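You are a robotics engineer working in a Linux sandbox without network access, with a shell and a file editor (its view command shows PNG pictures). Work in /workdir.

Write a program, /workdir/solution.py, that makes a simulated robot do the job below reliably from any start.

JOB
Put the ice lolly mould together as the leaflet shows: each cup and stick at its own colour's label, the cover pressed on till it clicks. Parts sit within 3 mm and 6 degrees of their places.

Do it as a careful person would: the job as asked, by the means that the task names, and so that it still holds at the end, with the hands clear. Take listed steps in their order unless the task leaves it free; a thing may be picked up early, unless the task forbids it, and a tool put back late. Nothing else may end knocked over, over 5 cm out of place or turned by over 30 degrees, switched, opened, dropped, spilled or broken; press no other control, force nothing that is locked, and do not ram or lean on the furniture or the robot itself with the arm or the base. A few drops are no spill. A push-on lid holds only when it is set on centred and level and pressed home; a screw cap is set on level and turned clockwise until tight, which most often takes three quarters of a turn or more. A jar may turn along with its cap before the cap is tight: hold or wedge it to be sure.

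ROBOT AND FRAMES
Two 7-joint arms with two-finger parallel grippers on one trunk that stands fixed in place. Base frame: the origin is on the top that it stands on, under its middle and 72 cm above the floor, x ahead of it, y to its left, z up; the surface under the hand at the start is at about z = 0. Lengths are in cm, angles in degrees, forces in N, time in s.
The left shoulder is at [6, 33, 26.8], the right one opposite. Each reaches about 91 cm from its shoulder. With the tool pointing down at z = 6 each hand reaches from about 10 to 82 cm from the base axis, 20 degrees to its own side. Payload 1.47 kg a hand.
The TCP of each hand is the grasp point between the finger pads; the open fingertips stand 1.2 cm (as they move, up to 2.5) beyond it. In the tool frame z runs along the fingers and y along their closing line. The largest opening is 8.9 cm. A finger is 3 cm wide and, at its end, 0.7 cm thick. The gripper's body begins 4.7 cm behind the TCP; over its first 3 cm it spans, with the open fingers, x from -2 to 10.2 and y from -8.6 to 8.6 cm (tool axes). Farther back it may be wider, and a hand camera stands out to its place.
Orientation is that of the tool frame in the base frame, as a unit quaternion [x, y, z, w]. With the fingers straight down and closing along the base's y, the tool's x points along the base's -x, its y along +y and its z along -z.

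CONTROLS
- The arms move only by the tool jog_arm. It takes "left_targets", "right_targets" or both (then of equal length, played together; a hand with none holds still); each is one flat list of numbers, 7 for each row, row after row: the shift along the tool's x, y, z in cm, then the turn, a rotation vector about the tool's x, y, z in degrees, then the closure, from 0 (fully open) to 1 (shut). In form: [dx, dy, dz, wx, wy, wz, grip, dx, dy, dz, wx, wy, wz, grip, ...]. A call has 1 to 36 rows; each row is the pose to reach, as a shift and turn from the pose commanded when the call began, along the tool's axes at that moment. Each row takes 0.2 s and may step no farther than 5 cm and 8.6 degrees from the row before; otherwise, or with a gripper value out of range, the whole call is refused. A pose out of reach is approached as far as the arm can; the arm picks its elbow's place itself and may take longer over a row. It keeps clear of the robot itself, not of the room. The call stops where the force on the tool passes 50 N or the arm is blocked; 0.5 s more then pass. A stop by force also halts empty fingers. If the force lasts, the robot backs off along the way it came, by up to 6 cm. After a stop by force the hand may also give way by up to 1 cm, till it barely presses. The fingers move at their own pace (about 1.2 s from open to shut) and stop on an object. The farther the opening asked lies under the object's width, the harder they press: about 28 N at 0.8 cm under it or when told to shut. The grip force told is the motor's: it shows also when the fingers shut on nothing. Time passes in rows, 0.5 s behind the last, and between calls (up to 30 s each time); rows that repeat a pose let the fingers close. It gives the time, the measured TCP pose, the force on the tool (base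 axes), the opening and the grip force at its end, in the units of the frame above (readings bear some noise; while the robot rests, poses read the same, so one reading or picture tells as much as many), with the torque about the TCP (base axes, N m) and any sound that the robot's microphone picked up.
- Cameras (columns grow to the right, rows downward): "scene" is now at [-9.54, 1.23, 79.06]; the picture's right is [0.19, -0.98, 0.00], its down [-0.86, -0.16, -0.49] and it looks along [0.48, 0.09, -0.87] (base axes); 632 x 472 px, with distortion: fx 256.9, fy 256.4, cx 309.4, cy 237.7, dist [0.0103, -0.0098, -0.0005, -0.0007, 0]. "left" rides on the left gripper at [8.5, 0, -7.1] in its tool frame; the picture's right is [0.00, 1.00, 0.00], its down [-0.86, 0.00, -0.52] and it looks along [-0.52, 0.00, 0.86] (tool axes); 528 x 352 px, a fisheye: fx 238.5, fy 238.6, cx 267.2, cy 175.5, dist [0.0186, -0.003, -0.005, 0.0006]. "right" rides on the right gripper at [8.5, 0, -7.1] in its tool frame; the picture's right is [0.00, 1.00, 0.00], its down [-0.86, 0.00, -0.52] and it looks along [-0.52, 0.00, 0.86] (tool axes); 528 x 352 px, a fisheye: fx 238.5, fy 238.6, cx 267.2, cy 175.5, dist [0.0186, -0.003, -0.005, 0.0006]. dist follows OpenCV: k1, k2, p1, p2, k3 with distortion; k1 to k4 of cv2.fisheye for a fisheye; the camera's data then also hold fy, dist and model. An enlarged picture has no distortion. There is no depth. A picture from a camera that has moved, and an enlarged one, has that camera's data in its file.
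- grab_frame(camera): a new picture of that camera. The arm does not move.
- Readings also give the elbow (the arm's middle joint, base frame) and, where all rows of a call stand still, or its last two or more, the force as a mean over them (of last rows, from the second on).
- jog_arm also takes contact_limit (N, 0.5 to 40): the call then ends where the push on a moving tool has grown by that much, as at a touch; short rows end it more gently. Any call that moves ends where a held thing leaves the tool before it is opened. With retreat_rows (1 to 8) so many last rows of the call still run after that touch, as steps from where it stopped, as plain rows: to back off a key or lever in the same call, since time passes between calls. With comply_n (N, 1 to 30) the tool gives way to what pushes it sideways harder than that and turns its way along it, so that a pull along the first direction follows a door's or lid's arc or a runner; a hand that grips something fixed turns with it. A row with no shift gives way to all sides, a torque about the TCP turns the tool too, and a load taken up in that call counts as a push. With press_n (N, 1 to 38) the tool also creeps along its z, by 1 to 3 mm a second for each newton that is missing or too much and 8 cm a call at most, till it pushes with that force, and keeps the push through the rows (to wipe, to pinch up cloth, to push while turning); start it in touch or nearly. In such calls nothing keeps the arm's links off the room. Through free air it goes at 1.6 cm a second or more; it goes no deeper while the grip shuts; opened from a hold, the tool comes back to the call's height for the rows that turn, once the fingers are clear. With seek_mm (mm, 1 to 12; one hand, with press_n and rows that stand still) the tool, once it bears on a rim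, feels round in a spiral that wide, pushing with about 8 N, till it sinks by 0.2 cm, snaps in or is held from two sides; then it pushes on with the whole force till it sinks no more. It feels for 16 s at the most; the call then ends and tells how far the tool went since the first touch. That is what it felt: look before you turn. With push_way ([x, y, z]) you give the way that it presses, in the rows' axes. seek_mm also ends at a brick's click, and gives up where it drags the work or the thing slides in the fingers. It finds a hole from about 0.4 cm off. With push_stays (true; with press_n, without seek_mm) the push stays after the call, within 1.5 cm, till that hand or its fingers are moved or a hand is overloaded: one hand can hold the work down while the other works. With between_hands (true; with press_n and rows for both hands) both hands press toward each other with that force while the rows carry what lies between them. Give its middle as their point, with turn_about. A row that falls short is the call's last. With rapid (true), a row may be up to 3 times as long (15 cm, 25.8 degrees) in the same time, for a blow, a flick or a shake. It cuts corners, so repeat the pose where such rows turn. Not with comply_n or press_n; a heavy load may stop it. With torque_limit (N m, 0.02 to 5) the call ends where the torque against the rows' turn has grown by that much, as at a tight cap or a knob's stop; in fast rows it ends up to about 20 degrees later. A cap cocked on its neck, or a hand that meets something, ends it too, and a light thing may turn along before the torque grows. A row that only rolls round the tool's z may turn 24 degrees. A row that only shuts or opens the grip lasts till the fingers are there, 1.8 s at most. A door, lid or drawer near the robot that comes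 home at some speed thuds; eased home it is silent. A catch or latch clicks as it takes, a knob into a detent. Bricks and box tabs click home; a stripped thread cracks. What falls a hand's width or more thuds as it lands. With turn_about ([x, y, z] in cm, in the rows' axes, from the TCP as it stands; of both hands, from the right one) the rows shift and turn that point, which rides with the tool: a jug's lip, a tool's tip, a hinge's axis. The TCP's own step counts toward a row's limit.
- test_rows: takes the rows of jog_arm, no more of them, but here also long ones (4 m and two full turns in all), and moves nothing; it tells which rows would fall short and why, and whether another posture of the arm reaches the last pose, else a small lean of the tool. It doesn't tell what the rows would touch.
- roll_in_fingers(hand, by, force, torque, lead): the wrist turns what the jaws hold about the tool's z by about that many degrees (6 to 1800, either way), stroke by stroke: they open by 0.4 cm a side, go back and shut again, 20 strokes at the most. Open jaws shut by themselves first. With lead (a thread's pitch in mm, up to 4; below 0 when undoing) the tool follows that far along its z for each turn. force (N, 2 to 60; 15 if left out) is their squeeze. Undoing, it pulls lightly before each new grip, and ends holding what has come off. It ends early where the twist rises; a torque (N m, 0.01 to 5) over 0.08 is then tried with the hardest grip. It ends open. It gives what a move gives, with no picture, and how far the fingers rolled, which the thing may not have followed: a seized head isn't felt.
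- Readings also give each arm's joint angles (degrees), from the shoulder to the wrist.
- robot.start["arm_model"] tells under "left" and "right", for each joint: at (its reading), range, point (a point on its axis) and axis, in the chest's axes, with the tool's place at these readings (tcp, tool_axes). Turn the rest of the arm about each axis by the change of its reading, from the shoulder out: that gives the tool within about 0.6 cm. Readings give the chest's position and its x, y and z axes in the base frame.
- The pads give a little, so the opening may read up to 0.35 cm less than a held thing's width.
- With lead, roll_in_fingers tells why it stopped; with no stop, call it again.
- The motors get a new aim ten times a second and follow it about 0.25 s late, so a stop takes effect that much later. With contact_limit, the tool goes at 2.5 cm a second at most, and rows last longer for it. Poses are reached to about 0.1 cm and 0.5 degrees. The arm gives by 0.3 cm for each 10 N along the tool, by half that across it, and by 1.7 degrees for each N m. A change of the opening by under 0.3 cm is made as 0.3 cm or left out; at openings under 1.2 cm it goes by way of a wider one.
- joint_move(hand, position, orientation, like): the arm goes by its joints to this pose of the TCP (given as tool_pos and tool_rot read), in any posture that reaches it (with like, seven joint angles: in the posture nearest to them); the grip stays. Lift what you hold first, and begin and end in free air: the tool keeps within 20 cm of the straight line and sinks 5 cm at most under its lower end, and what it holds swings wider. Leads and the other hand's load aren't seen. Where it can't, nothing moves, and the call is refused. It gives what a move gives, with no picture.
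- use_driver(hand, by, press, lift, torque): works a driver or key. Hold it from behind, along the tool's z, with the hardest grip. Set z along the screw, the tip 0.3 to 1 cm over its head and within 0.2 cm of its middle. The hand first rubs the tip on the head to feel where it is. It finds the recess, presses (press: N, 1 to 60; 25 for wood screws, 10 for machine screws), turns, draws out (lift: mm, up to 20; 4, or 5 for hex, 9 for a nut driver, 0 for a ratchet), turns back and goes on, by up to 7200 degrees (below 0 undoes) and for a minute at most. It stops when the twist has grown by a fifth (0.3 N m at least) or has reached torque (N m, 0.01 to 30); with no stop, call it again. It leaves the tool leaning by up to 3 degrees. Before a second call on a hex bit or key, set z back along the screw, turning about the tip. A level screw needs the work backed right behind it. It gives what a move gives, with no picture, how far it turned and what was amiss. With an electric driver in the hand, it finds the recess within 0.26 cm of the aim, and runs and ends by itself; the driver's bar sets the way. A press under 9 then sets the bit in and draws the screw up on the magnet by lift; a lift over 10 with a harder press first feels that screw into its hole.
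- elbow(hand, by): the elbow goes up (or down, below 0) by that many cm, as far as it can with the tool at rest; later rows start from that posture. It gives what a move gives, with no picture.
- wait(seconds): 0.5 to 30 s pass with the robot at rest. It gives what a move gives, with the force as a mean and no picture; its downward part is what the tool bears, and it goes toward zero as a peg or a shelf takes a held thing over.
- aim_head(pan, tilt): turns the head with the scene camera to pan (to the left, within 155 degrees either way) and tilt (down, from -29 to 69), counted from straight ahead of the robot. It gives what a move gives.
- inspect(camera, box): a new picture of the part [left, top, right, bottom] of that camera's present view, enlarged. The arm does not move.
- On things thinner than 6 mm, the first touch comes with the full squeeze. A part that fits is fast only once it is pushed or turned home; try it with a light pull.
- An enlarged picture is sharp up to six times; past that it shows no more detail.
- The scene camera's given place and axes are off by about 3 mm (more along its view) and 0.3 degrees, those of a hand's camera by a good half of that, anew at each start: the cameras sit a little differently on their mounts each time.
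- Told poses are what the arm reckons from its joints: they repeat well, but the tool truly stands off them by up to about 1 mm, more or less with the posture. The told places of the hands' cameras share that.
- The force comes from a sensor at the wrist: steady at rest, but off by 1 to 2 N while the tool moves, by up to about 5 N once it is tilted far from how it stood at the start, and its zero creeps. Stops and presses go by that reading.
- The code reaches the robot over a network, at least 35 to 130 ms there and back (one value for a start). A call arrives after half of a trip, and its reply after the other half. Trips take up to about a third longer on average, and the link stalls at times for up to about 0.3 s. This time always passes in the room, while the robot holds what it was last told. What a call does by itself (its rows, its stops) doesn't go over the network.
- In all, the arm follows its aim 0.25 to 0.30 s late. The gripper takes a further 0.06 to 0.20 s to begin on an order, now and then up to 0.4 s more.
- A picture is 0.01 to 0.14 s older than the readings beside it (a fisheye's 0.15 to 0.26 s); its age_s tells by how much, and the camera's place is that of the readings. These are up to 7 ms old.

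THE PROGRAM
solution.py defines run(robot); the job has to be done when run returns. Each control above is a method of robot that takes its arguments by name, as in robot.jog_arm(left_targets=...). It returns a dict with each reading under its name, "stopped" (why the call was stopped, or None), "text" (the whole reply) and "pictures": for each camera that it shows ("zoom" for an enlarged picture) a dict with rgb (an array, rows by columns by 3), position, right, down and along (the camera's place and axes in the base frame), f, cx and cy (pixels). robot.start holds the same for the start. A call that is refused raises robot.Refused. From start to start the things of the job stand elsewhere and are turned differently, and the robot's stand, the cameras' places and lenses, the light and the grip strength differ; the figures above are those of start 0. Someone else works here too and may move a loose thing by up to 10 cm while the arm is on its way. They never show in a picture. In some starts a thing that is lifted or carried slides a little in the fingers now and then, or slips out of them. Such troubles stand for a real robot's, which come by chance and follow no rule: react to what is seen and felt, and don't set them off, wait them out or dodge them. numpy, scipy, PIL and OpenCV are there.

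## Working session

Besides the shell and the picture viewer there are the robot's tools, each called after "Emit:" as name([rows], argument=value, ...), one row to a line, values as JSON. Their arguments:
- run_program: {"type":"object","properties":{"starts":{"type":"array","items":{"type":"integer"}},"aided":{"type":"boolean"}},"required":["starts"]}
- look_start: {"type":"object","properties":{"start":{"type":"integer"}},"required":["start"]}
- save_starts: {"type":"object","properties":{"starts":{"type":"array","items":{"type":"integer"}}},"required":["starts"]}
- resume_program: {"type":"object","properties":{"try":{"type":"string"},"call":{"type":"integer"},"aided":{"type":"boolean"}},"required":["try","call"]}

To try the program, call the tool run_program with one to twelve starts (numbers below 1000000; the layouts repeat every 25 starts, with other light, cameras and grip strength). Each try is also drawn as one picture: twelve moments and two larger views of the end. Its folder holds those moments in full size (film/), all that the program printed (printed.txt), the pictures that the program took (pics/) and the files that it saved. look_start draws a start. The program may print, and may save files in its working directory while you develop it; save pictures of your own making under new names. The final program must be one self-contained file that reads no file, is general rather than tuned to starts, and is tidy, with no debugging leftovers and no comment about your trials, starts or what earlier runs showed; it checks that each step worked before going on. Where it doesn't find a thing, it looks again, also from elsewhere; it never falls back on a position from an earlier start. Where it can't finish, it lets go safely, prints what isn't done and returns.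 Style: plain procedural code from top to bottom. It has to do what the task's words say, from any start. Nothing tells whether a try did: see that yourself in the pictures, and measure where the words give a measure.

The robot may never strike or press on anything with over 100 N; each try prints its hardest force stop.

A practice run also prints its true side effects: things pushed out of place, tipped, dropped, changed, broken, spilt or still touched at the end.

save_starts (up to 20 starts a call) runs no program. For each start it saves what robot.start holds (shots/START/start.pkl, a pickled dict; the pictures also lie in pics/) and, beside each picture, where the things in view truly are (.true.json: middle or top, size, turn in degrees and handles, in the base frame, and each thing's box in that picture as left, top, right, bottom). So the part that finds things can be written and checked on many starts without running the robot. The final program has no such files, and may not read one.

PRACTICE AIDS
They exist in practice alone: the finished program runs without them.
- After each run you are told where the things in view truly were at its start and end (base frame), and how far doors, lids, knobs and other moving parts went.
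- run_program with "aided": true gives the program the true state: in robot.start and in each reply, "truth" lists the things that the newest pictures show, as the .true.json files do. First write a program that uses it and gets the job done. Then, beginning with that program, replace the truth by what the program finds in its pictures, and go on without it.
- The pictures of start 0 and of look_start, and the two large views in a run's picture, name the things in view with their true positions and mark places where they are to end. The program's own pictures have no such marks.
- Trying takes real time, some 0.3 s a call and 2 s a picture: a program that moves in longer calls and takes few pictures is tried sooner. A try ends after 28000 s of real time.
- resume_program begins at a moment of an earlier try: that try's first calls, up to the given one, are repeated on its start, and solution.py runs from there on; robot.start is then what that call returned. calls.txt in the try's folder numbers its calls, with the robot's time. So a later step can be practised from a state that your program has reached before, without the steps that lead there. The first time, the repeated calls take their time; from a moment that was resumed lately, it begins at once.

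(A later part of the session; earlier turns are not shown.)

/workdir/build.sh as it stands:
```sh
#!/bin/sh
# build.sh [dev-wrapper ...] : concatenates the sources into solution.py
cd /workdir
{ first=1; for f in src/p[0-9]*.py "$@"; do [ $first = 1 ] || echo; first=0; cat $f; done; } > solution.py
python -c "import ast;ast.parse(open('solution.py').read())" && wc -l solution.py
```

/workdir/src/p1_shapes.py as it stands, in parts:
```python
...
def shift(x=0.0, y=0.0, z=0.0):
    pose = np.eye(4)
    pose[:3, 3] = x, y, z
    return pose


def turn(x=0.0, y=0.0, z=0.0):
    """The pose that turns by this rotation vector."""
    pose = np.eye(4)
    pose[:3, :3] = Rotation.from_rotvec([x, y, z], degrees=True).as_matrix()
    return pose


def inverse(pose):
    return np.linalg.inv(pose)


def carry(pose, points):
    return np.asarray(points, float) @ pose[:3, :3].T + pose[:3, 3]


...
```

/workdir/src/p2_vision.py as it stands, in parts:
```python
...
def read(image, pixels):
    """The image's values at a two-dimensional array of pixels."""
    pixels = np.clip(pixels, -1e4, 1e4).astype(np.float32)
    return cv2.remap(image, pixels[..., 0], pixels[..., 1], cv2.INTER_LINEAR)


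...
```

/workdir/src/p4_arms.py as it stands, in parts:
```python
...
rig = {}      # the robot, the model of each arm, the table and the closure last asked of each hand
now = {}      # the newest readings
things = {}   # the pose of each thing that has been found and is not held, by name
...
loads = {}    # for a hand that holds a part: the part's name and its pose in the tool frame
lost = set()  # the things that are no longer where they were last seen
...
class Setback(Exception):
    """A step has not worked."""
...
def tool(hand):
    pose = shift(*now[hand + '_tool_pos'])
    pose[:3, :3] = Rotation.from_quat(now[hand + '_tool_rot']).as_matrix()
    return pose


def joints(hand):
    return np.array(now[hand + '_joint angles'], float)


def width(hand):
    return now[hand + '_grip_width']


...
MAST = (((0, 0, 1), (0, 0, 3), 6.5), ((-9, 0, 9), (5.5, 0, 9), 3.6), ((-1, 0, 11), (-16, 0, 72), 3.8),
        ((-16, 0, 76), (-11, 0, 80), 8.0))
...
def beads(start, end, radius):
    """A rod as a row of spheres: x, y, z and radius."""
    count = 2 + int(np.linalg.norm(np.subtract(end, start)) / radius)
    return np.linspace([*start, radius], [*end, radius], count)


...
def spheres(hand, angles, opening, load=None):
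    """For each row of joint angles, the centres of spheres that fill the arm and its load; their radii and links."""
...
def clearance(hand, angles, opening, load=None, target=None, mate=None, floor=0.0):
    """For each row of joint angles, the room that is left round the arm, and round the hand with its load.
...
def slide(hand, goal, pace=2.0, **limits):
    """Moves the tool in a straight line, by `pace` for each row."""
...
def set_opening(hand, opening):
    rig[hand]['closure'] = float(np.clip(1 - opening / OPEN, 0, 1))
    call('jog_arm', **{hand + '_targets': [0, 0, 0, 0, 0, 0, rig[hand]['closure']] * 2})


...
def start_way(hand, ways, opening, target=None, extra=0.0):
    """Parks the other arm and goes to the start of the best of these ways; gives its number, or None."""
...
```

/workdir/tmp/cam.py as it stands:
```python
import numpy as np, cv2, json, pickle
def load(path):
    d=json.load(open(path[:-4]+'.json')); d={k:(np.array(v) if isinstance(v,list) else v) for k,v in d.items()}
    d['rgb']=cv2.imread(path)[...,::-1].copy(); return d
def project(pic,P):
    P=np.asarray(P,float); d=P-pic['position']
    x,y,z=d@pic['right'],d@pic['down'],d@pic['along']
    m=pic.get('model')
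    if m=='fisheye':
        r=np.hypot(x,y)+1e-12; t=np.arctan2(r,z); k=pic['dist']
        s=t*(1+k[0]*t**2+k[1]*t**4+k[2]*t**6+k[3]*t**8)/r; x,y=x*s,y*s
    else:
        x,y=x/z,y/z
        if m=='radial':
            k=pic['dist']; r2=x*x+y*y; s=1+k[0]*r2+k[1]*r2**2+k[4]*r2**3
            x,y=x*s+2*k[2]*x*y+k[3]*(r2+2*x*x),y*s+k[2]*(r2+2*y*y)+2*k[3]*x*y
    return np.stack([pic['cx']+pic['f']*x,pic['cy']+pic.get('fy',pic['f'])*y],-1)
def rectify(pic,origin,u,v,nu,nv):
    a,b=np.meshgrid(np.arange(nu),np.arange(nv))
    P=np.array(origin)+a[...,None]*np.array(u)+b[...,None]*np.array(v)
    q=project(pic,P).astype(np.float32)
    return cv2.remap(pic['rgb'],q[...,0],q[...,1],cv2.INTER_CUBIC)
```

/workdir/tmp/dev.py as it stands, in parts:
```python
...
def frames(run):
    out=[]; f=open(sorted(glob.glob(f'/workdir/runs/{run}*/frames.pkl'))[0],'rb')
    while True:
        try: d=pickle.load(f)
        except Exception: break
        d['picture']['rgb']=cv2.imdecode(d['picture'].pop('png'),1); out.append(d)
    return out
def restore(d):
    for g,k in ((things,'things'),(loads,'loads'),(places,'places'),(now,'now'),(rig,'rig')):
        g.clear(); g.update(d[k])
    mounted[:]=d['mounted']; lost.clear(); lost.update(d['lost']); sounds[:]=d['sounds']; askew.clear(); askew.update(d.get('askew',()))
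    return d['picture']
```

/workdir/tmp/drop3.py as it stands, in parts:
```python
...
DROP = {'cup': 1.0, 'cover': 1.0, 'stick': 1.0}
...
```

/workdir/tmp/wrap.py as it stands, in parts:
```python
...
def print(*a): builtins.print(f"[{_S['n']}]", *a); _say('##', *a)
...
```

Emit:
run_program(starts=[217,219,223,202,206,200], aided=true)

```text
start 217: the program ran to its end; ended at 343 s after 180 calls; force stops 0; side effects: none; picture: runs/026_start217/film.png
truly, at the start (base frame, cm): ice lolly rack middle [35.1, 8.9, 4.7], turned -90.0 degrees; orange lolly cup middle [46.0, 45.0, 3.8], turned 121.0 degrees; orange lolly stick middle [41.8, -22.6, 5.2], turned -74.0 degrees; green lolly cup middle [46.2, 25.0, 3.8], turned 151.0 degrees; green lolly stick middle [39.1, -13.0, 5.2], turned -74.0 degrees; purple lolly cup middle [28.3, 31.1, 3.8], turned -162.0 degrees; purple lolly stick middle [53.6, -35.3, 1.6], turned -3.0 degrees; yellow lolly cup middle [52.0, 33.8, 3.8], turned 104.0 degrees; yellow lolly stick middle [40.5, -17.8, 5.2], turned -74.0 degrees; lolly mould cover middle [19.8, 10.4, 1.0], turned 56.0 degrees; wooden drying stand middle [41.2, -20.2, 2.9], turned -74.0 degrees; leaflet middle [64.4, 5.5, 13.3], turned -89.0 degrees
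truly, at the end (base frame, cm): ice lolly rack middle [35.4, 8.9, 4.7], turned -89.0 degrees; orange lolly cup middle [46.0, 45.0, 3.8], turned 121.0 degrees; orange lolly stick middle [41.8, -22.6, 5.2], turned -74.0 degrees; green lolly cup middle [46.2, 25.0, 3.8], turned 151.0 degrees; green lolly stick middle [39.1, -13.0, 5.2], turned -74.0 degrees; purple lolly cup middle [28.3, 31.1, 3.8], turned -162.0 degrees; purple lolly stick middle [53.6, -35.3, 1.6], turned -3.0 degrees; yellow lolly cup middle [52.0, 33.8, 3.8], turned 104.0 degrees; yellow lolly stick middle [40.5, -17.8, 5.2], turned -74.0 degrees; lolly mould cover middle [35.4, 8.9, 8.0], turned 91.0 degrees
[22] Trying again: TEST DROP of the cover at u=0.6.
[45] Trying again: TEST DROP of the cover at u=0.0.
[67] Trying again: the cover has slipped out of the fingers.
[89] Trying again: the cover has slipped out of the fingers.
[113] Trying again: the cover has slipped out of the fingers.
[180] mounted 1 pictures 43 real 378 sim 342.6

start 219: the program ran to its end; ended at 229 s after 123 calls; force stops 0; side effects: none; picture: runs/026_start219/film.png
truly, at the start (base frame, cm): ice lolly rack middle [39.2, -4.5, 4.7], turned 87.0 degrees; orange lolly cup middle [37.2, 25.6, 3.8], turned -107.0 degrees; orange lolly stick middle [31.7, -32.1, 1.6], turned 173.0 degrees; green lolly cup middle [44.8, 14.1, 3.8], turned 108.0 degrees; green lolly stick middle [41.9, -24.2, 5.2], turned -70.0 degrees; purple lolly cup middle [20.7, 11.1, 3.8], turned 92.0 degrees; purple lolly stick middle [45.5, -52.6, 1.6], turned -5.0 degrees; yellow lolly cup middle [30.6, 36.6, 3.8], turned -121.0 degrees; yellow lolly stick middle [43.6, -28.9, 5.2], turned -70.0 degrees; lolly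 mould cover middle [17.5, -9.2, 1.0], turned 78.0 degrees; wooden drying stand middle [44.4, -31.3, 2.9], turned -70.0 degrees; leaflet middle [64.5, -1.3, 13.3], turned -90.0 degrees
truly, at the end (base frame, cm): ice lolly rack middle [39.3, -4.5, 4.7], turned 87.0 degrees; orange lolly cup middle [37.2, 25.6, 3.8], turned -107.0 degrees; orange lolly stick middle [31.7, -32.1, 1.6], turned 173.0 degrees; green lolly cup middle [44.8, 14.1, 3.8], turned 108.0 degrees; green lolly stick middle [41.9, -24.2, 5.2], turned -70.0 degrees; purple lolly cup middle [20.7, 11.1, 3.8], turned 92.0 degrees; purple lolly stick middle [45.5, -52.6, 1.6], turned -5.0 degrees; yellow lolly cup middle [30.6, 36.6, 3.8], turned -121.0 degrees; yellow lolly stick middle [43.6, -28.9, 5.2], turned -70.0 degrees; lolly mould cover middle [39.3, -4.5, 8.0], turned -93.0 degrees
[26] Trying again: TEST DROP of the cover at u=0.2.
[44] Trying again: the cover has slipped out of the fingers.
[66] Trying again: TEST DROP of the cover at u=0.0.
[123] mounted 1 pictures 29 real 259 sim 229.1

start 223: the program ran to its end; ended at 245 s after 125 calls; force stops 0; side effects: none; picture: runs/026_start223/film.png
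truly, at the start (base frame, cm): ice lolly rack middle [39.9, 18.0, 4.7], turned -92.0 degrees; orange lolly cup middle [27.4, 40.8, 3.8], turned -75.0 degrees; orange lolly stick middle [39.1, -11.9, 5.2], turned -82.0 degrees; green lolly cup middle [49.5, 24.8, 3.8], turned -21.0 degrees; green lolly stick middle [37.8, -2.0, 5.2], turned -82.0 degrees; purple lolly cup middle [24.7, 30.9, 3.8], turned 91.0 degrees; purple lolly stick middle [33.5, -28.5, 1.6], turned 38.0 degrees; yellow lolly cup middle [48.7, 46.7, 3.8], turned 12.0 degrees; yellow lolly stick middle [38.4, -6.9, 5.2], turned -82.0 degrees; lolly mould cover middle [19.8, 14.2, 1.0], turned -110.0 degrees; wooden drying stand middle [38.8, -9.4, 2.9], turned -82.0 degrees; leaflet middle [63.9, 17.0, 13.3], turned -90.0 degrees
truly, at the end (base frame, cm): ice lolly rack middle [40.5, 19.0, 4.7], turned -93.0 degrees; orange lolly cup middle [27.4, 40.8, 3.8], turned -75.0 degrees; orange lolly stick middle [39.1, -11.9, 5.2], turned -82.0 degrees; green lolly cup middle [49.5, 25.0, 3.8], turned -20.0 degrees; green lolly stick middle [37.8, -2.0, 5.2], turned -82.0 degrees; purple lolly cup middle [25.4, 30.7, 3.8], turned 91.0 degrees; purple lolly stick middle [33.5, -28.5, 1.6], turned 38.0 degrees; yellow lolly cup middle [48.7, 46.7, 3.8], turned 12.0 degrees; yellow lolly stick middle [38.4, -6.9, 5.2], turned -82.0 degrees; lolly mould cover middle [40.5, 19.0, 8.0], turned 87.0 degrees
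[25] Trying again: TEST DROP of the cover at u=0.7.
[50] Trying again: the cover has slipped out of the fingers.
[51] Trying again: the left arm was stopped on its way: stopped (left hand): the held thing left the tool; the commanded pose is now the measured one.
[73] Trying again: TEST DROP of the cover at u=0.8.
[125] mounted 1 pictures 28 real 286 sim 244.9

start 202: the program ran to its end; ended at 157 s after 83 calls; force stops 0; side effects: none; picture: runs/026_start202/film.png
truly, at the start (base frame, cm): ice lolly rack middle [44.8, 11.4, 4.7], turned -85.0 degrees; orange lolly cup middle [16.3, 24.8, 3.8], turned -80.0 degrees; orange lolly stick middle [44.8, -23.2, 5.2], turned -104.0 degrees; green lolly cup middle [38.4, 28.6, 3.8], turned 98.0 degrees; green lolly stick middle [33.6, -9.3, 1.6], turned 100.0 degrees; purple lolly cup middle [24.3, 25.4, 3.8], turned 32.0 degrees; purple lolly stick middle [43.6, -28.1, 5.2], turned -104.0 degrees; yellow lolly cup middle [54.6, 34.5, 3.8], turned -114.0 degrees; yellow lolly stick middle [46.1, -18.4, 5.2], turned -104.0 degrees; lolly mould cover middle [19.8, 6.7, 1.0], turned -64.0 degrees; wooden drying stand middle [45.5, -20.8, 2.9], turned -104.0 degrees; leaflet middle [64.4, 5.5, 13.3], turned -90.0 degrees
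truly, at the end (base frame, cm): ice lolly rack middle [45.2, 11.3, 4.7], turned -85.0 degrees; orange lolly cup middle [16.3, 24.8, 3.8], turned -80.0 degrees; orange lolly stick middle [44.8, -23.2, 5.2], turned -104.0 degrees; green lolly cup middle [38.4, 28.6, 3.8], turned 98.0 degrees; green lolly stick middle [33.6, -9.3, 1.6], turned 100.0 degrees; purple lolly cup middle [24.3, 25.4, 3.8], turned 32.0 degrees; purple lolly stick middle [43.6, -28.1, 5.2], turned -104.0 degrees; yellow lolly cup middle [54.6, 34.5, 3.8], turned -114.0 degrees; yellow lolly stick middle [46.1, -18.4, 5.2], turned -104.0 degrees; lolly mould cover middle [45.2, 11.3, 8.0], turned -85.0 degrees
[22] Trying again: TEST DROP of the cover at u=0.8.
[43] Trying again: TEST DROP of the cover at u=0.6.
[83] mounted 1 pictures 22 real 199 sim 156.5

start 206: the program ran to its end; ended at 234 s after 123 calls; force stops 0; side effects: none; picture: runs/026_start206/film.png
truly, at the start (base frame, cm): ice lolly rack middle [28.4, -8.1, 4.7], turned -137.0 degrees; orange lolly cup middle [42.8, 30.9, 3.8], turned -103.0 degrees; orange lolly stick middle [4.3, -13.7, 5.2], turned -139.0 degrees; green lolly cup middle [42.6, 7.3, 3.8], turned 42.0 degrees; green lolly stick middle [11.9, -7.2, 5.2], turned -139.0 degrees; purple lolly cup middle [36.3, 22.5, 3.8], turned -175.0 degrees; purple lolly stick middle [0.5, -17.0, 5.2], turned -139.0 degrees; yellow lolly cup middle [47.2, 19.7, 3.8], turned 41.0 degrees; yellow lolly stick middle [8.1, -10.5, 5.2], turned -139.0 degrees; lolly mould cover middle [14.8, 20.6, 1.0], turned 38.0 degrees; leaflet middle [45.7, -15.1, 13.3], turned -136.0 degrees
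truly, at the end (base frame, cm): ice lolly rack middle [28.4, -8.4, 4.7], turned -137.0 degrees; orange lolly cup middle [42.8, 30.9, 3.8], turned -103.0 degrees; orange lolly stick middle [4.3, -13.7, 5.2], turned -139.0 degrees; green lolly cup middle [42.6, 7.3, 3.8], turned 42.0 degrees; green lolly stick middle [11.9, -7.2, 5.2], turned -139.0 degrees; purple lolly cup middle [36.3, 22.5, 3.8], turned -175.0 degrees; purple lolly stick middle [0.5, -17.0, 5.2], turned -139.0 degrees; yellow lolly cup middle [47.2, 19.7, 3.8], turned 41.0 degrees; yellow lolly stick middle [8.1, -10.5, 5.2], turned -139.0 degrees; lolly mould cover middle [28.4, -8.4, 8.0], turned 43.0 degrees
[24] Trying again: the fingers met something on their way to the cover.
[56] Trying again: TEST DROP of the cover at u=0.4.
[78] Trying again: TEST DROP of the cover at u=0.3.
[123] mounted 1 pictures 29 real 255 sim 233.7

start 200: the program ran to its end; ended at 198 s after 110 calls; force stops 0; side effects: none; picture: runs/026_start200/film.png
truly, at the start (base frame, cm): ice lolly rack middle [39.6, 9.4, 4.7], turned -15.0 degrees; orange lolly cup middle [30.8, 51.3, 3.8], turned 3.0 degrees; orange lolly stick middle [49.6, -16.6, 5.2], turned -85.0 degrees; green lolly cup middle [35.7, 40.4, 3.8], turned 168.0 degrees; green lolly stick middle [26.2, -8.1, 1.6], turned 28.0 degrees; purple lolly cup middle [26.6, 35.5, 3.8], turned 107.0 degrees; purple lolly stick middle [50.0, -21.6, 5.2], turned -85.0 degrees; yellow lolly cup middle [48.7, 35.9, 3.8], turned 180.0 degrees; yellow lolly stick middle [49.2, -11.6, 5.2], turned -85.0 degrees; lolly mould cover middle [16.4, 15.6, 1.0], turned 89.0 degrees; wooden drying stand middle [49.4, -14.1, 2.9], turned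 -85.0 degrees; leaflet middle [64.3, 22.3, 13.3], turned -89.0 degrees
truly, at the end (base frame, cm): ice lolly rack middle [39.8, 9.4, 4.7], turned -15.0 degrees; orange lolly cup middle [30.8, 51.3, 3.8], turned 3.0 degrees; orange lolly stick middle [49.6, -16.6, 5.2], turned -85.0 degrees; green lolly cup middle [35.7, 40.4, 3.8], turned 168.0 degrees; green lolly stick middle [26.2, -8.1, 1.6], turned 28.0 degrees; purple lolly cup middle [26.6, 35.5, 3.8], turned 107.0 degrees; purple lolly stick middle [50.0, -21.6, 5.2], turned -85.0 degrees; yellow lolly cup middle [48.7, 35.9, 3.8], turned 180.0 degrees; yellow lolly stick middle [49.2, -11.6, 5.2], turned -85.0 degrees; lolly mould cover middle [39.8, 9.4, 8.0], turned -15.0 degrees
[25] Trying again: TEST DROP of the cover at u=0.0.
[48] Trying again: TEST DROP of the cover at u=0.4.
[110] mounted 1 pictures 21 real 241 sim 197.5
```

```bash
cd /workdir && f(){ grep -v "locate \(yellow\|purple\|green\|orange\|wood\|rack\)" runs/026_start$1/log.txt | grep -v "fit None" | sed 's/ q \[.*\]  *\(dq [0-9]*\)*/ /' | cut -c1-150; }; f 217 | sed -n '/^62 /,/^67 /p;/^84 /,/^89 /p;/^109 /,/^113 /p'; echo; f 219 | sed -n '/^39 /,/^44 /p'; echo;  f 223 | sed -n '/^45 /,/^51 /p'; echo; grep -c pull_clear runs/026_*/log.txt; sed -n '/^21 /,/^24 /p' runs/026_start206/log.txt | cut -c1-200
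```

```text
62 picture #20 right zoom f 290
      refit cover (27.23 9.64 3.91 yaw 25.3 tilt 19.9) share 0.95 moved 0.09 0.7 err -0.17 -0.40 -0.10 ang 5.2 truetilt 20
      refit cover (27.23 9.64 3.91 yaw 25.3 tilt 19.9) share 0.95 moved 0.09 0.7 err -0.17 -0.40 -0.10 ang 5.2 truetilt 20
63 t115 jog_arm right (24.72 9.25 10.86 yaw 25.5 tilt 159.8) w 7.63 F [0.2, -0.2, 0.1] 
64 t118 jog_arm right (26.25 9.52 6.68 yaw 25.4 tilt 159.8) w 7.63 F [0.0, 0.0, -0.2] guarded  
65 t120 jog_arm right (26.24 9.51 6.67 yaw 25.4 tilt 159.8) w 5.59 F [0.1, 0.1, -0.2] 
66 t122 jog_arm right (24.73 9.20 10.90 yaw 25.4 tilt 159.8) w 5.59 F [0.2, -0.3, -1.0] guarded  
67 t124 jog_arm right (24.67 9.23 19.16 yaw 25.4 tilt 159.8) w 4.64 F [0.2, -0.4, 0.0] stopped in row 5 (right hand): the held thing left the tool; th
84 picture #26 right zoom f 290
      refit cover (21.73 13.12 -0.06 yaw 54.7 tilt 0.0) share 0.95 moved 0.09 0.1 err -0.07 -0.38 -0.06 ang 0.3 truetilt 0
      refit cover (21.73 13.12 -0.06 yaw 54.7 tilt 0.0) share 0.95 moved 0.09 0.1 err -0.07 -0.38 -0.06 ang 0.3 truetilt 0
85 t162 jog_arm right (21.74 13.09 7.45 yaw 54.5 tilt 179.7) w 7.63 F [0.4, -0.2, -0.1] 
86 t165 jog_arm right (21.74 13.11 2.91 yaw 54.5 tilt 179.7) w 7.63 F [0.3, -0.1, -0.5] guarded  
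87 t167 jog_arm right (21.73 13.11 2.92 yaw 54.5 tilt 179.7) w 5.56 F [0.1, 0.1, 0.7] 
88 t169 jog_arm right (21.74 13.09 17.54 yaw 54.5 tilt 179.7) w 5.56 F [0.1, -0.3, -1.2] 
--- put_in right
89 t171 joint_move right (21.08 8.51 17.51 yaw 90.1 tilt 179.8) w 4.64 F [0.4, 0.3, -0.4]  stopped (right hand): the held thing left the tool; the com
109 t214 jog_arm right (23.62 18.15 3.35 yaw -75.0 tilt 179.8) w 4.85 F [0.3, -0.6, 0.0] 
110 t217 jog_arm right (23.60 18.13 7.85 yaw -75.0 tilt 179.8) w 4.85 F [0.4, -0.3, -1.5] guarded  
111 t219 jog_arm right (23.63 18.12 17.78 yaw -75.0 tilt 179.8) w 4.85 F [0.4, -0.1, -1.3] 
--- hand_over right
112 t222 joint_move right (16.86 16.93 25.19 yaw -64.5 tilt 154.9) w 4.85 F [0.2, -0.1, -1.5]   
113 t224 joint_move right (11.90 16.27 35.16 yaw -52.4 tilt 127.7) w 3.84 F [0.2, -0.4, -0.1]  stopped (right hand): the held thing left the tool; the

39 t74 jog_arm left (17.65 -9.60 7.48 yaw -54.2 tilt 179.7) w 7.59 F [-0.1, -0.1, -0.2] guarded  
40 picture #13 left zoom f 292
      refit cover (17.57 -9.68 -0.03 yaw -53.8 tilt 0.0) share 0.95 moved 0.05 0.1 err 0.07 0.22 -0.03 ang 0.2 truetilt 0
      refit cover (17.57 -9.68 -0.03 yaw -53.8 tilt 0.0) share 0.95 moved 0.05 0.1 err 0.07 0.22 -0.03 ang 0.2 truetilt 0
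41 t75 jog_arm left (17.65 -9.60 7.50 yaw -53.7 tilt 179.7) w 7.59 F [0.1, 0.0, -0.3] 
42 t78 jog_arm left (17.58 -9.61 2.93 yaw -53.7 tilt 179.8) w 7.59 F [-0.3, 0.0, -0.1] guarded  
43 t80 jog_arm left (17.58 -9.59 2.94 yaw -53.7 tilt 179.9) w 5.6 F [-0.1, 0.3, 0.4] 
44 t82 jog_arm left (17.58 -9.50 15.70 yaw -53.7 tilt 179.8) w 4.58 F [-0.1, 0.3, -0.1] stopped in row 8 (left hand): the held thing left the tool; th

45 t89 jog_arm left (30.23 34.17 3.11 yaw -93.1 tilt 179.7) w 4.81 F [0.1, 0.1, 0.2] 
46 t92 jog_arm left (30.18 34.23 7.62 yaw -93.1 tilt 179.7) w 4.81 F [0.2, -0.1, -1.1] guarded  
47 t94 jog_arm left (30.17 34.23 17.71 yaw -93.1 tilt 179.7) w 4.81 F [0.2, 0.4, -0.8] 
--- hand_over left
48 t96 joint_move left (28.14 23.74 17.87 yaw -40.6 tilt 148.0) w 4.81 F [0.3, 0.1, -0.8]   
49 t98 joint_move left (30.85 15.42 23.84 yaw 0.6 tilt 117.0) w 4.81 F [0.4, 0.0, -0.8]   
50 t100 joint_move left (37.98 13.15 32.54 yaw 9.6 tilt 88.4) w 4.32 F [0.1, 0.4, -0.1]   ['heard: thud']
## Trying again: the cover has slipped out of the fingers.
--- mount cover
--- survey cover
51 t100 joint_move left (37.95 13.14 32.49 yaw 9.5 tilt 88.4) w 3.8 F [0.2, 0.3, -0.7]  stopped (left hand): the held thing left the tool; the command

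runs/026_start200/log.txt:0
runs/026_start202/log.txt:0
runs/026_start206/log.txt:0
runs/026_start217/log.txt:0
runs/026_start219/log.txt:0
runs/026_start223/log.txt:0
21 picture #6 right zoom f 305
      refit cover (14.84 20.84 -0.01 yaw -142.4 tilt 0.0) share 0.89 moved 0.04 0.1 err 0.04 0.24 -0.01 ang 0.4 truetilt 0
      refit cover (14.84 20.84 -0.01 yaw -142.4 tilt 0.0) share 0.89 moved 0.04 0.1 err 0.04 0.24 -0.01 ang 0.4 truetilt 0
22 t38 jog_arm right (17.24 22.72 7.45 yaw 37.4 tilt 180.0) w 7.6 F [0.3, -0.2, -0.1] q [76, 29, 2, 104, -2, 47, 42]   
23 t40 jog_arm right (17.20 22.66 4.34 yaw 37.4 tilt 179.9) w 7.6 F [0.1, 0.1, 0.1] q [76, 32, 2, 104, -2, 43, 42] guarded off [-0.01 -0.01  1.39] [-0.1  0.1 -0.2]  
24 t41 jog_arm right (17.15 22.67 8.37 yaw 37.4 tilt 180.0) w 7.6 F [0.0, -0.1, 0.2] q [76, 28, 3, 104, -2, 48, 42]  off [-0.06  0.    1.42] [-0.   0.  -0.2]  
```

```bash
cd /workdir && cat > tmp/v11.py <<'E'
exec(open('tmp/dev.py').read())
np.set_printoptions(precision=1,suppress=True,linewidth=200)
for run,n,q in (('025_start206',23,[72,29,9,110,-7,41,47]),('026_start206',21,[76,32,2,104,-2,43,42]),('025_start206',47,[72,28,11,116,-9,37,51])):
    F=frames(run); d=[d for d in F if d['n']==n][0]; restore(d)
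    q=np.array([q],float)
    c,r,l=spheres('right',q,7.6); c2,r2,l2=spheres('left',joints('left')[None],8.9)
    g=cdist(c[0],c2[0])-r[:,None]-r2+1.5*(l<7)[:,None]+1.5*(l2<7)
    print(run,n,joints('left'),clearance('right',q,7.6,None,'cover'))
    for k in np.argsort(g.ravel())[:3]:
        i,j=np.unravel_index(k,g.shape); print('   ',round(g[i,j],1),l[i],c[0,i],l2[j],c2[0,j])
    sh=rig['left']['point'][0]; g=np.linalg.norm(c[0,:,:2]-sh[:2],axis=1)-r+1.5*(l<7); i=g.argmin(); print('   column',g[i],l[i],c[0,i])
    for rod in MAST:
        b=beads(*carry(turn(z=now['head pan, tilt'][0]), rod[:2]), rod[2]); g=cdist(c[0],b[:,:3])-r[:,None]-b[:,3]+1.5*(l<7)[:,None]; i,j=np.unravel_index(g.argmin(),g.shape); print('   mast',round(g[i,j],1),l[i],c[0,i],b[j])
E
export OMP_NUM_THREADS=1; python tmp/v11.py; grep -h "guarded off" runs/0[12]*/log.txt | grep -v stopped | awk '{print}' | grep -v "off \[[^]]* \-\?0\.[0-4][0-9]* *\]" | cut -c1-200 | head -20
```

```text
025_start206 23 [  26.6   -0.4   13.1   45.6    0.   134.6 -139.7] (array([1.6]), array([-0.]))
    4.6 5 [15.1 20.9 26.1] 0 [ 3.8 28.5 26.8]
    4.6 5 [15.1 20.9 26.1] 1 [ 2.2 25.4 26.8]
    4.6 5 [15.1 20.9 30.9] 1 [ 2.2 25.4 31.3]
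   column 6.479636418217522 7 [11.2 26.3  9.4]
   mast 15.7 7 [12.2 18.7 14.5] [0.  0.  3.  6.5]
   mast 13.3 7 [12.2 18.7 14.5] [5.4 1.  9.  3.6]
   mast 11.9 3 [11.2 -0.8 46. ] [-7.9 -1.4 39.7  3.8]
   mast 25.2 2 [  9.1 -14.6  50.1] [-15.8  -2.8  76.    8. ]
026_start206 21 [  28.8  -10.4    0.7   40.5    0.3  134.8 -139. ] (array([2.7]), array([1.1]))
    6.5 5 [18.1 22.7 26.5] 0 [ 5.2 31.5 26.8]
    6.5 5 [18.1 22.7 26.5] 0 [ 3.6 28.6 26.8]
    7.1 5 [18.  22.6 31.2] 0 [ 5.2 31.5 26.8]
   column 7.47994343701127 7 [14.2 28.3  9.8]
   mast 18.8 7 [15.1 20.6 14.8] [0.  0.  3.  6.5]
   mast 16.2 7 [15.1 20.6 14.8] [5.4 1.  9.  3.6]
   mast 12.2 3 [11.7  0.7 45.5] [-7.9 -1.4 39.7  3.8]
   mast 25.3 2 [  8.7 -13.2  49. ] [-15.8  -2.8  76.    8. ]
025_start206 47 [  49.5  -15.5   -0.3   30.9    0.5  134.6 -140.3] (array([2.6]), array([0.5]))
    6.1 5 [12.6 18.9 28.8] 0 [ 2.2 29.7 26.8]
    6.1 5 [12.6 18.9 28.8] 0 [ 2.2 29.7 26.8]
    6.2 5 [12.7 18.9 24.1] 0 [ 2.2 29.7 26.8]
   column 7.3490634318792 7 [ 8.7 24.   7.3]
   mast 12.0 7 [ 9.7 16.5 12.5] [0.  0.  3.  6.5]
   mast 10.0 7 [ 9.7 16.5 12.5] [5.4 1.  9.  3.6]
   mast 10.7 3 [10.2 -1.5 45.2] [-7.9 -1.4 39.7  3.8]
   mast 24.8 2 [  8.7 -15.   50.5] [-15.8  -2.8  76.    8. ]
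166 t257 jog_arm left (46.72 7.84 18.30 yaw -105.4 tilt 169.5) w 0.99 F [-0.7, -0.6, -0.7] q [27, 3, 1, 122, 13, 54, -85] guarded off [-0.04  0.02 -0.  ] [ 0.3 -0.1 -0.3]  
245 t372 jog_arm right (38.01 10.47 18.63 yaw -105.7 tilt 178.9) w 0.99 F [0.1, 0.2, -0.3] q [49, 16, 5, 103, -2, 62, 161] guarded off [ 0.03 -0.03  0.  ] [0.2 0.1 0.3]  
271 t394 jog_arm left (38.43 2.62 18.21 yaw 177.7 tilt 169.0) w 1.0 F [-0.3, -0.2, 0.0] q [38, 4, 2, 118, 7, 66, -146] guarded off [-0.01 -0.03 -0.  ] [ 0.  -0.3 -0.1]  
301 t424 jog_arm left (37.94 2.61 18.60 yaw 177.5 tilt 179.4) w 1.0 F [-0.2, 0.0, 0.1] q [37, -3, 6, 127, 1, 56, -140] guarded off [-0.01 -0.04 -0.  ] [-0.  -0.3 -0.2]  
331 t454 jog_arm left (38.02 2.68 18.61 yaw 177.5 tilt 179.1) w 1.0 F [-0.3, 0.1, -0.1] q [34, -2, 9, 127, 1, 56, -140] guarded off [ 0.   -0.04 -0.  ] [-0.1 -0.  -0.1]  
18 t30 jog_arm left (47.78 37.43 8.63 yaw -88.5 tilt 179.9) w 7.47 F [0.2, 0.2, -0.1] q [-8, 4, 2, 138, 0, 38, -95] guarded off [-0.02  0.03 -0.  ] [-0.2 -0.1 -0. ]  
166 t249 jog_arm left (38.86 12.94 18.57 yaw 9.4 tilt 178.8) w 1.0 F [0.4, 0.3, -0.5] q [29, -14, 3, 139, 0, 54, 41] guarded off [ 0.   -0.03 -0.  ] [ 0.   0.1 -0.2]  
226 t312 jog_arm left (39.31 12.80 18.55 yaw 10.7 tilt 178.3) w 1.0 F [-0.1, 0.3, -0.2] q [24, -13, 7, 138, 0, 54, 42] guarded off [-0.   -0.01  0.  ] [ 0.   0.1 -0.3]  
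157 t276 jog_arm right (14.76 20.34 3.68 yaw 37.4 tilt 179.8) w 7.64 F [-0.2, 0.2, 0.1] q [77, 29, 4, 112, -3, 40, 45] guarded off [-0.    0.03  0.63] [-0.2 -0.1 -0.1]  
165 t288 jog_arm right (14.69 20.41 3.83 yaw 37.4 tilt 179.8) w 7.64 F [-0.2, 0.1, 0.2] q [76, 29, 5, 112, -4, 40, 46] guarded off [-0.07  0.    0.78] [-0.2 -0.1 -0.2]  
173 t301 jog_arm right (14.76 20.46 3.90 yaw 37.4 tilt 179.8) w 7.64 F [-0.1, 0.0, 0.3] q [75, 29, 6, 111, -5, 40, 47] guarded off [0.01 0.01 0.78] [-0.1 -0.1 -0.2]  
181 t313 jog_arm right (14.80 20.41 3.80 yaw 37.4 tilt 179.8) w 7.64 F [-0.3, 0.2, 0.2] q [73, 29, 8, 111, -6, 40, 48] guarded off [ 0.03 -0.    0.7 ] [-0.2 -0.  -0.2]  
189 t326 jog_arm right (14.70 20.25 3.69 yaw 37.4 tilt 179.8) w 7.64 F [-0.2, 0.1, 0.1] q [72, 29, 9, 112, -7, 40, 48] guarded off [-0.04 -0.02  0.68] [-0.1 -0.1 -0.2]  
197 t339 jog_arm right (14.83 20.42 3.85 yaw 37.4 tilt 179.8) w 7.64 F [0.0, 0.2, 0.2] q [71, 29, 10, 111, -8, 40, 49] guarded off [ 0.04 -0.03  0.72] [-0.2 -0.1 -0.2]  
205 t352 jog_arm right (14.82 20.43 3.76 yaw 37.4 tilt 179.8) w 7.64 F [0.1, 0.3, 0.3] q [70, 30, 11, 111, -9, 40, 49] guarded off [0.01 0.04 0.64] [-0.1 -0.1 -0.2]  
213 t365 jog_arm right (14.76 20.42 3.86 yaw 37.4 tilt 179.8) w 7.64 F [0.0, 0.0, 0.2] q [70, 30, 12, 111, -9, 40, 50] guarded off [-0.03 -0.    0.77] [-0.2 -0.1 -0.1]  
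221 t377 jog_arm right (14.78 20.35 3.75 yaw 37.4 tilt 179.8) w 7.64 F [-0.3, 0.0, 0.2] q [69, 30, 13, 112, -10, 40, 50] guarded off [ 0.03 -0.02  0.67] [-0.1 -0.1 -0.2]  
229 t390 jog_arm right (14.68 20.36 3.77 yaw 37.4 tilt 179.8) w 7.64 F [-0.3, -0.1, 0.0] q [68, 30, 14, 111, -11, 40, 51] guarded off [-0.02 -0.    0.73] [-0.1 -0.1 -0.2]  
459 t767 jog_arm right (17.02 -39.28 5.49 yaw -136.8 tilt 135.1) w 4.21 F [-0.2, -0.5, 1.5] q [-32, -20, 48, 171, -10, 61, 154] guarded off [-0.04 -0.01  2.52] [ 0.  -0.1 -0.3]  
469 t780 jog_arm right (17.06 -39.23 5.51 yaw -136.7 tilt 135.1) w 4.21 F [-0.1, -0.3, 0.7] q [-29, -19, 44, 171, -12, 62, 155] guarded off [-0.03  0.03  2.47] [ 0.1 -0.1 -0.2]  grep: warning: stray \ before -
```

```bash
cd /workdir && cat > tmp/drop4.py <<'E'

# ================= drop test: parts land right beside the rack =================
_dropped = []; _put_in = put_in
def put_in(hand):
    name, held = loads[hand]
    rnd = _S.setdefault('rnd', np.random.default_rng(int(abs(things['rack'][0, 3]) * 1e4)))
    if name not in _dropped:
        _dropped.append(name)
        rack = things['rack']; near = np.sign(carry(inverse(rack), [0, 0, 0])[1])
        side = near if name == 'cover' else -near
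        off = rnd.uniform(6.8, 8.5) if name == 'cover' else rnd.uniform(5.5, 6.5)
        ways = [[rack @ shift(rnd.uniform(-3, 3), side * off, z) @ turn(z=f) @ inverse(held) for z in (14.5, 7.5)] for f in (0, 180)]
        best = start_way(hand, ways, width(hand) + 0.6)
        if best is not None:
            slide(hand, ways[best][1], 0.5, contact_limit=3)
            del loads[hand]; things[name] = shift(*(tool(hand) @ held)[:2, 3]); lost.add(name)
            set_opening(hand, width(hand) + 0.8)
            raise Setback(f'TEST DROP of the {name}')
    return _put_in(hand)
_mount3 = mount
def mount(name):
    if name in ('cover', 'yellow cup', 'yellow stick'): _mount3(name)
E
./build.sh tmp/wrap.py tmp/drop4.py; cp -r src src_026
```

```text
1824 solution.py
```

Emit:
run_program(starts=[217,219,223,202,210,214], aided=true)

```text
start 217: the program ran to its end; ended at 595 s after 309 calls; force stops 0; side effects: none; picture: runs/027_start217/film.png
truly, at the start (base frame, cm): ice lolly rack middle [35.1, 8.9, 4.7], turned -90.0 degrees; orange lolly cup middle [46.0, 45.0, 3.8], turned 121.0 degrees; orange lolly stick middle [41.8, -22.6, 5.2], turned -74.0 degrees; green lolly cup middle [46.2, 25.0, 3.8], turned 151.0 degrees; green lolly stick middle [39.1, -13.0, 5.2], turned -74.0 degrees; purple lolly cup middle [28.3, 31.1, 3.8], turned -162.0 degrees; purple lolly stick middle [53.6, -35.3, 1.6], turned -3.0 degrees; yellow lolly cup middle [52.0, 33.8, 3.8], turned 104.0 degrees; yellow lolly stick middle [40.5, -17.8, 5.2], turned -74.0 degrees; lolly mould cover middle [19.8, 10.4, 1.0], turned 56.0 degrees; wooden drying stand middle [41.2, -20.2, 2.9], turned -74.0 degrees; leaflet middle [64.4, 5.5, 13.3], turned -89.0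 degrees
truly, at the end (base frame, cm): ice lolly rack middle [42.5, 4.2, 4.7], turned -149.0 degrees; orange lolly cup middle [46.0, 45.0, 3.8], turned 121.0 degrees; orange lolly stick middle [41.8, -22.6, 5.2], turned -74.0 degrees; green lolly cup middle [46.2, 25.0, 3.8], turned 151.0 degrees; green lolly stick middle [39.1, -13.0, 5.2], turned -74.0 degrees; purple lolly cup middle [28.3, 31.1, 3.8], turned -162.0 degrees; purple lolly stick middle [53.6, -35.3, 1.6], turned -3.0 degrees; yellow lolly cup middle [36.6, 0.7, 4.6], turned 31.0 degrees; yellow lolly stick middle [48.5, 7.8, 8.4], turned 31.0 degrees; lolly mould cover middle [42.5, 4.2, 8.0], turned 31.0 degrees
[22] Trying again: TEST DROP of the yellow cup.
[83] Trying again: TEST DROP of the cover.
[102] Trying again: the fingers met something on their way to the cover.
[115] Trying again: the cover or a thing near it has been moved.
[118] Trying again: the cover or a thing near it has been moved.
[133] Trying again: the fingers closed to 0.0 cm on the cover.
[208] Trying again: TEST DROP of the yellow stick.
[235] Trying again: the yellow stick has to be gripped anew to pass it on.
[260] Trying again: the yellow stick has to be gripped anew to pass it on.
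[309] mounted 3 pictures 71 real 661 sim 594.9

start 219: the program ran to its end; ended at 397 s after 204 calls; force stops 0; side effects: none; picture: runs/027_start219/film.png
truly, at the start (base frame, cm): ice lolly rack middle [39.2, -4.5, 4.7], turned 87.0 degrees; orange lolly cup middle [37.2, 25.6, 3.8], turned -107.0 degrees; orange lolly stick middle [31.7, -32.1, 1.6], turned 173.0 degrees; green lolly cup middle [44.8, 14.1, 3.8], turned 108.0 degrees; green lolly stick middle [41.9, -24.2, 5.2], turned -70.0 degrees; purple lolly cup middle [20.7, 11.1, 3.8], turned 92.0 degrees; purple lolly stick middle [45.5, -52.6, 1.6], turned -5.0 degrees; yellow lolly cup middle [30.6, 36.6, 3.8], turned -121.0 degrees; yellow lolly stick middle [43.6, -28.9, 5.2], turned -70.0 degrees; lolly mould cover middle [17.5, -9.2, 1.0], turned 78.0 degrees; wooden drying stand middle [44.4, -31.3, 2.9], turned -70.0 degrees; leaflet middle [64.5, -1.3, 13.3], turned -90.0 degrees
truly, at the end (base frame, cm): ice lolly rack middle [39.3, -4.4, 4.7], turned 87.0 degrees; orange lolly cup middle [37.2, 25.6, 3.8], turned -107.0 degrees; orange lolly stick middle [31.7, -32.1, 1.6], turned 173.0 degrees; green lolly cup middle [44.8, 14.1, 3.8], turned 108.0 degrees; green lolly stick middle [41.9, -24.2, 5.2], turned -70.0 degrees; purple lolly cup middle [20.7, 11.1, 3.8], turned 92.0 degrees; purple lolly stick middle [45.5, -52.6, 1.6], turned -5.0 degrees; yellow lolly cup middle [39.8, 2.6, 4.6], turned -93.0 degrees; yellow lolly stick middle [39.7, 2.5, 8.4], turned -94.0 degrees; lolly mould cover middle [39.3, -4.4, 8.0], turned 87.0 degrees
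[32] Trying again: TEST DROP of the yellow cup.
[45] Trying again: the yellow cup has been moved.
[91] Trying again: TEST DROP of the cover.
[106] Trying again: there was no room to grip the cover.
[155] Trying again: TEST DROP of the yellow stick.
[204] mounted 3 pictures 50 real 437 sim 397.1

start 223: the program ran to its end; ended at 707 s after 330 calls; force stops 0; side effects: none; picture: runs/027_start223/film.png
truly, at the start (base frame, cm): ice lolly rack middle [39.9, 18.0, 4.7], turned -92.0 degrees; orange lolly cup middle [27.4, 40.8, 3.8], turned -75.0 degrees; orange lolly stick middle [39.1, -11.9, 5.2], turned -82.0 degrees; green lolly cup middle [49.5, 24.8, 3.8], turned -21.0 degrees; green lolly stick middle [37.8, -2.0, 5.2], turned -82.0 degrees; purple lolly cup middle [24.7, 30.9, 3.8], turned 91.0 degrees; purple lolly stick middle [33.5, -28.5, 1.6], turned 38.0 degrees; yellow lolly cup middle [48.7, 46.7, 3.8], turned 12.0 degrees; yellow lolly stick middle [38.4, -6.9, 5.2], turned -82.0 degrees; lolly mould cover middle [19.8, 14.2, 1.0], turned -110.0 degrees; wooden drying stand middle [38.8, -9.4, 2.9], turned -82.0 degrees; leaflet middle [63.9, 17.0, 13.3], turned -90.0 degrees
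truly, at the end (base frame, cm): ice lolly rack middle [41.1, 18.2, 4.7], turned -92.0 degrees; orange lolly cup middle [27.4, 40.8, 3.8], turned -75.0 degrees; orange lolly stick middle [39.1, -12.0, 5.2], turned -82.0 degrees; green lolly cup middle [49.5, 24.8, 3.8], turned -21.0 degrees; green lolly stick middle [37.8, -2.1, 5.2], turned -82.0 degrees; purple lolly cup middle [24.7, 30.9, 3.8], turned 91.0 degrees; purple lolly stick middle [33.5, -28.5, 1.6], turned 38.0 degrees; yellow lolly cup middle [40.8, 11.4, 4.6], turned 88.0 degrees; yellow lolly stick middle [40.8, 11.2, 8.4], turned 89.0 degrees; lolly mould cover middle [41.1, 18.2, 8.0], turned 88.0 degrees
[23] Trying again: TEST DROP of the yellow cup.
[39] Trying again: the yellow cup or a thing near it has been moved.
[56] Trying again: the yellow cup has to be gripped anew to pass it on.
[116] Trying again: TEST DROP of the cover.
[134] Trying again: there was no room to grip the cover.
[152] Trying again: there was no room to grip the cover.
[203] Trying again: TEST DROP of the yellow stick.
[222] Trying again: the fingers met something on their way to the yellow stick.
[270] Trying again: the yellow stick has to be gripped anew to reach its place.
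[330] mounted 3 pictures 69 real 766 sim 707.3

start 202: the program ran to its end; ended at 1650 s after 869 calls; force stops 0; side effects: none; picture: runs/027_start202/film.png
truly, at the start (base frame, cm): ice lolly rack middle [44.8, 11.4, 4.7], turned -85.0 degrees; orange lolly cup middle [16.3, 24.8, 3.8], turned -80.0 degrees; orange lolly stick middle [44.8, -23.2, 5.2], turned -104.0 degrees; green lolly cup middle [38.4, 28.6, 3.8], turned 98.0 degrees; green lolly stick middle [33.6, -9.3, 1.6], turned 100.0 degrees; purple lolly cup middle [24.3, 25.4, 3.8], turned 32.0 degrees; purple lolly stick middle [43.6, -28.1, 5.2], turned -104.0 degrees; yellow lolly cup middle [54.6, 34.5, 3.8], turned -114.0 degrees; yellow lolly stick middle [46.1, -18.4, 5.2], turned -104.0 degrees; lolly mould cover middle [19.8, 6.7, 1.0], turned -64.0 degrees; wooden drying stand middle [45.5, -20.8, 2.9], turned -104.0 degrees; leaflet middle [64.4, 5.5, 13.3], turned -90.0 degrees
truly, at the end (base frame, cm): ice lolly rack middle [44.3, 11.6, 4.7], turned -83.0 degrees; orange lolly cup middle [16.3, 24.8, 3.8], turned -80.0 degrees; orange lolly stick middle [44.8, -23.2, 5.2], turned -104.0 degrees; green lolly cup middle [38.4, 28.6, 3.8], turned 98.0 degrees; green lolly stick middle [33.6, -9.3, 1.6], turned 100.0 degrees; purple lolly cup middle [24.3, 25.4, 3.8], turned 32.0 degrees; purple lolly stick middle [43.6, -28.1, 5.2], turned -104.0 degrees; yellow lolly cup middle [45.2, 4.7, 4.6], turned 97.0 degrees; yellow lolly stick middle [43.4, 13.4, 3.0], turned -66.0 degrees; lolly mould cover middle [44.3, 11.6, 8.0], turned -83.0 degrees
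[22] Trying again: TEST DROP of the yellow cup.
[87] Trying again: TEST DROP of the cover.
[103] Trying again: there was no room to grip the cover.
[154] Trying again: TEST DROP of the yellow stick.
[205] Trying again: there was no room to grip the yellow stick.
[273] Trying again: the yellow stick is not where it was.
[328] Trying again: there was no room to grip the yellow stick.
[336] Trying again: there was no room to grip the yellow stick.
[390] Trying again: the yellow stick is not where it was.
[433] Trying again: the yellow stick is not where it was.
[473] Trying again: there was no room to grip the yellow stick.
[497] Trying again: the yellow stick is not where it was.
[554] Trying again: there was no room to grip the yellow stick.
[601] Trying again: there was no room to grip the yellow stick.
[645] Trying again: there was no room to grip the yellow stick.
[703] Trying again: there was no room to grip the yellow stick.
[764] Trying again: there was no room to grip the yellow stick.
[825] Trying again: there was no room to grip the yellow stick.
[867] Giving up: there was no room to grip the yellow stick. Not in place: purple cup, green cup, orange cup, yellow stick, purple stick, green stick, orange stick
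[869] mounted 2 pictures 241 real 1512 sim 1650.0

start 210: the program ran to its end; ended at 498 s after 268 calls; force stops 0; side effects: none; picture: runs/027_start210/film.png
truly, at the start (base frame, cm): ice lolly rack middle [42.2, 20.6, 4.7], turned -92.0 degrees; orange lolly cup middle [31.3, 49.3, 3.8], turned 110.0 degrees; orange lolly stick middle [44.1, -16.9, 5.2], turned -64.0 degrees; green lolly cup middle [44.0, 39.2, 3.8], turned 48.0 degrees; green lolly stick middle [39.8, -7.9, 5.2], turned -64.0 degrees; purple lolly cup middle [29.1, 30.5, 3.8], turned -83.0 degrees; purple lolly stick middle [46.3, -21.4, 5.2], turned -64.0 degrees; yellow lolly cup middle [44.8, 55.0, 3.8], turned 126.0 degrees; yellow lolly stick middle [41.9, -12.4, 5.2], turned -64.0 degrees; lolly mould cover middle [19.3, 17.5, 1.0], turned 146.0 degrees; leaflet middle [61.6, 24.5, 13.3], turned -84.0 degrees; wooden drying stand middle [43.0, -14.7, 2.9], turned -64.0 degrees
truly, at the end (base frame, cm): ice lolly rack middle [42.5, 20.5, 4.7], turned -92.0 degrees; orange lolly cup middle [31.3, 49.3, 3.8], turned 110.0 degrees; orange lolly stick middle [44.1, -16.9, 5.2], turned -64.0 degrees; green lolly cup middle [44.0, 39.2, 3.8], turned 48.0 degrees; green lolly stick middle [39.8, -7.9, 5.2], turned -64.0 degrees; purple lolly cup middle [29.0, 30.3, 3.8], turned -85.0 degrees; purple lolly stick middle [46.3, -21.4, 5.2], turned -64.0 degrees; yellow lolly cup middle [42.2, 13.7, 4.6], turned 88.0 degrees; yellow lolly stick middle [42.1, 13.6, 8.4], turned 88.0 degrees; lolly mould cover middle [42.5, 20.5, 8.0], turned -92.0 degrees
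[24] Trying again: TEST DROP of the yellow cup.
[89] Trying again: TEST DROP of the cover.
[169] Trying again: TEST DROP of the yellow stick.
[183] Trying again: the yellow stick or a thing near it has been moved.
[192] Trying again: the fingers met something on their way to the yellow stick.
[212] Trying again: the fingers met something on their way to the yellow stick.
[268] mounted 3 pictures 55 real 560 sim 498.4

start 214: the program ran to its end; ended at 1192 s after 600 calls; force stops 0; side effects: none; picture: runs/027_start214/film.png
truly, at the start (base frame, cm): ice lolly rack middle [42.1, -16.5, 4.7], turned -88.0 degrees; orange lolly cup middle [29.7, 8.5, 3.8], turned -98.0 degrees; orange lolly stick middle [37.5, -47.2, 5.2], turned -60.0 degrees; green lolly cup middle [61.5, 12.3, 3.8], turned -14.0 degrees; green lolly stick middle [32.6, -38.5, 5.2], turned -60.0 degrees; purple lolly cup middle [37.8, 9.9, 3.8], turned -65.0 degrees; purple lolly stick middle [40.0, -51.5, 5.2], turned -60.0 degrees; yellow lolly cup middle [54.2, 24.8, 3.8], turned 126.0 degrees; yellow lolly stick middle [35.1, -42.9, 5.2], turned -60.0 degrees; lolly mould cover middle [24.9, -9.4, 1.0], turned -92.0 degrees; wooden drying stand middle [36.3, -45.0, 2.9], turned -60.0 degrees; leaflet middle [60.6, -23.7, 13.3], turned -89.0 degrees
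truly, at the end (base frame, cm): ice lolly rack middle [32.2, -15.1, 4.0], turned -57.0 degrees; orange lolly cup middle [29.7, 8.5, 3.8], turned -98.0 degrees; orange lolly stick middle [37.5, -47.2, 5.2], turned -60.0 degrees; green lolly cup middle [61.5, 12.3, 3.8], turned -14.0 degrees; green lolly stick middle [32.6, -38.5, 5.2], turned -60.0 degrees; purple lolly cup middle [37.8, 9.9, 3.8], turned -65.0 degrees; purple lolly stick middle [40.0, -51.6, 5.2], turned -60.0 degrees; yellow lolly cup middle [36.0, -20.8, 3.9], turned -57.0 degrees; yellow lolly stick middle [28.9, -8.4, 2.6], turned -24.0 degrees; lolly mould cover middle [29.5, -16.8, 3.4], turned -57.0 degrees
[23] Trying again: TEST DROP of the yellow cup.
[79] Trying again: TEST DROP of the cover.
[97] Trying again: there was no room to grip the cover.
[151] Trying again: TEST DROP of the yellow stick.
[181] Trying again: the yellow stick has turned in the fingers.
[185] Trying again: the yellow stick has to be gripped anew to pass it on.
[222] Trying again: the yellow stick is not where it was.
[243] Trying again: there was no room to grip the yellow stick.
[285] Trying again: there was no room to grip the yellow stick.
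[331] Trying again: the yellow stick is not where it was.
[389] Trying again: there was no room to grip the yellow stick.
[429] Trying again: there was no room to grip the yellow stick.
[442] Trying again: the yellow stick or a thing near it has been moved.
[449] Trying again: the fingers met something on their way to the yellow stick.
[482] Trying again: the yellow stick is not where it was.
[508] Trying again: there was no room to grip the yellow stick.
[519] Trying again: there was no room to grip the yellow stick.
[552] Trying again: the yellow stick has been moved.
[597] Giving up: the yellow stick has been moved. Not in place: purple cup, green cup, orange cup, yellow stick, purple stick, green stick, orange stick
[600] mounted 2 pictures 186 real 1211 sim 1192.3
```

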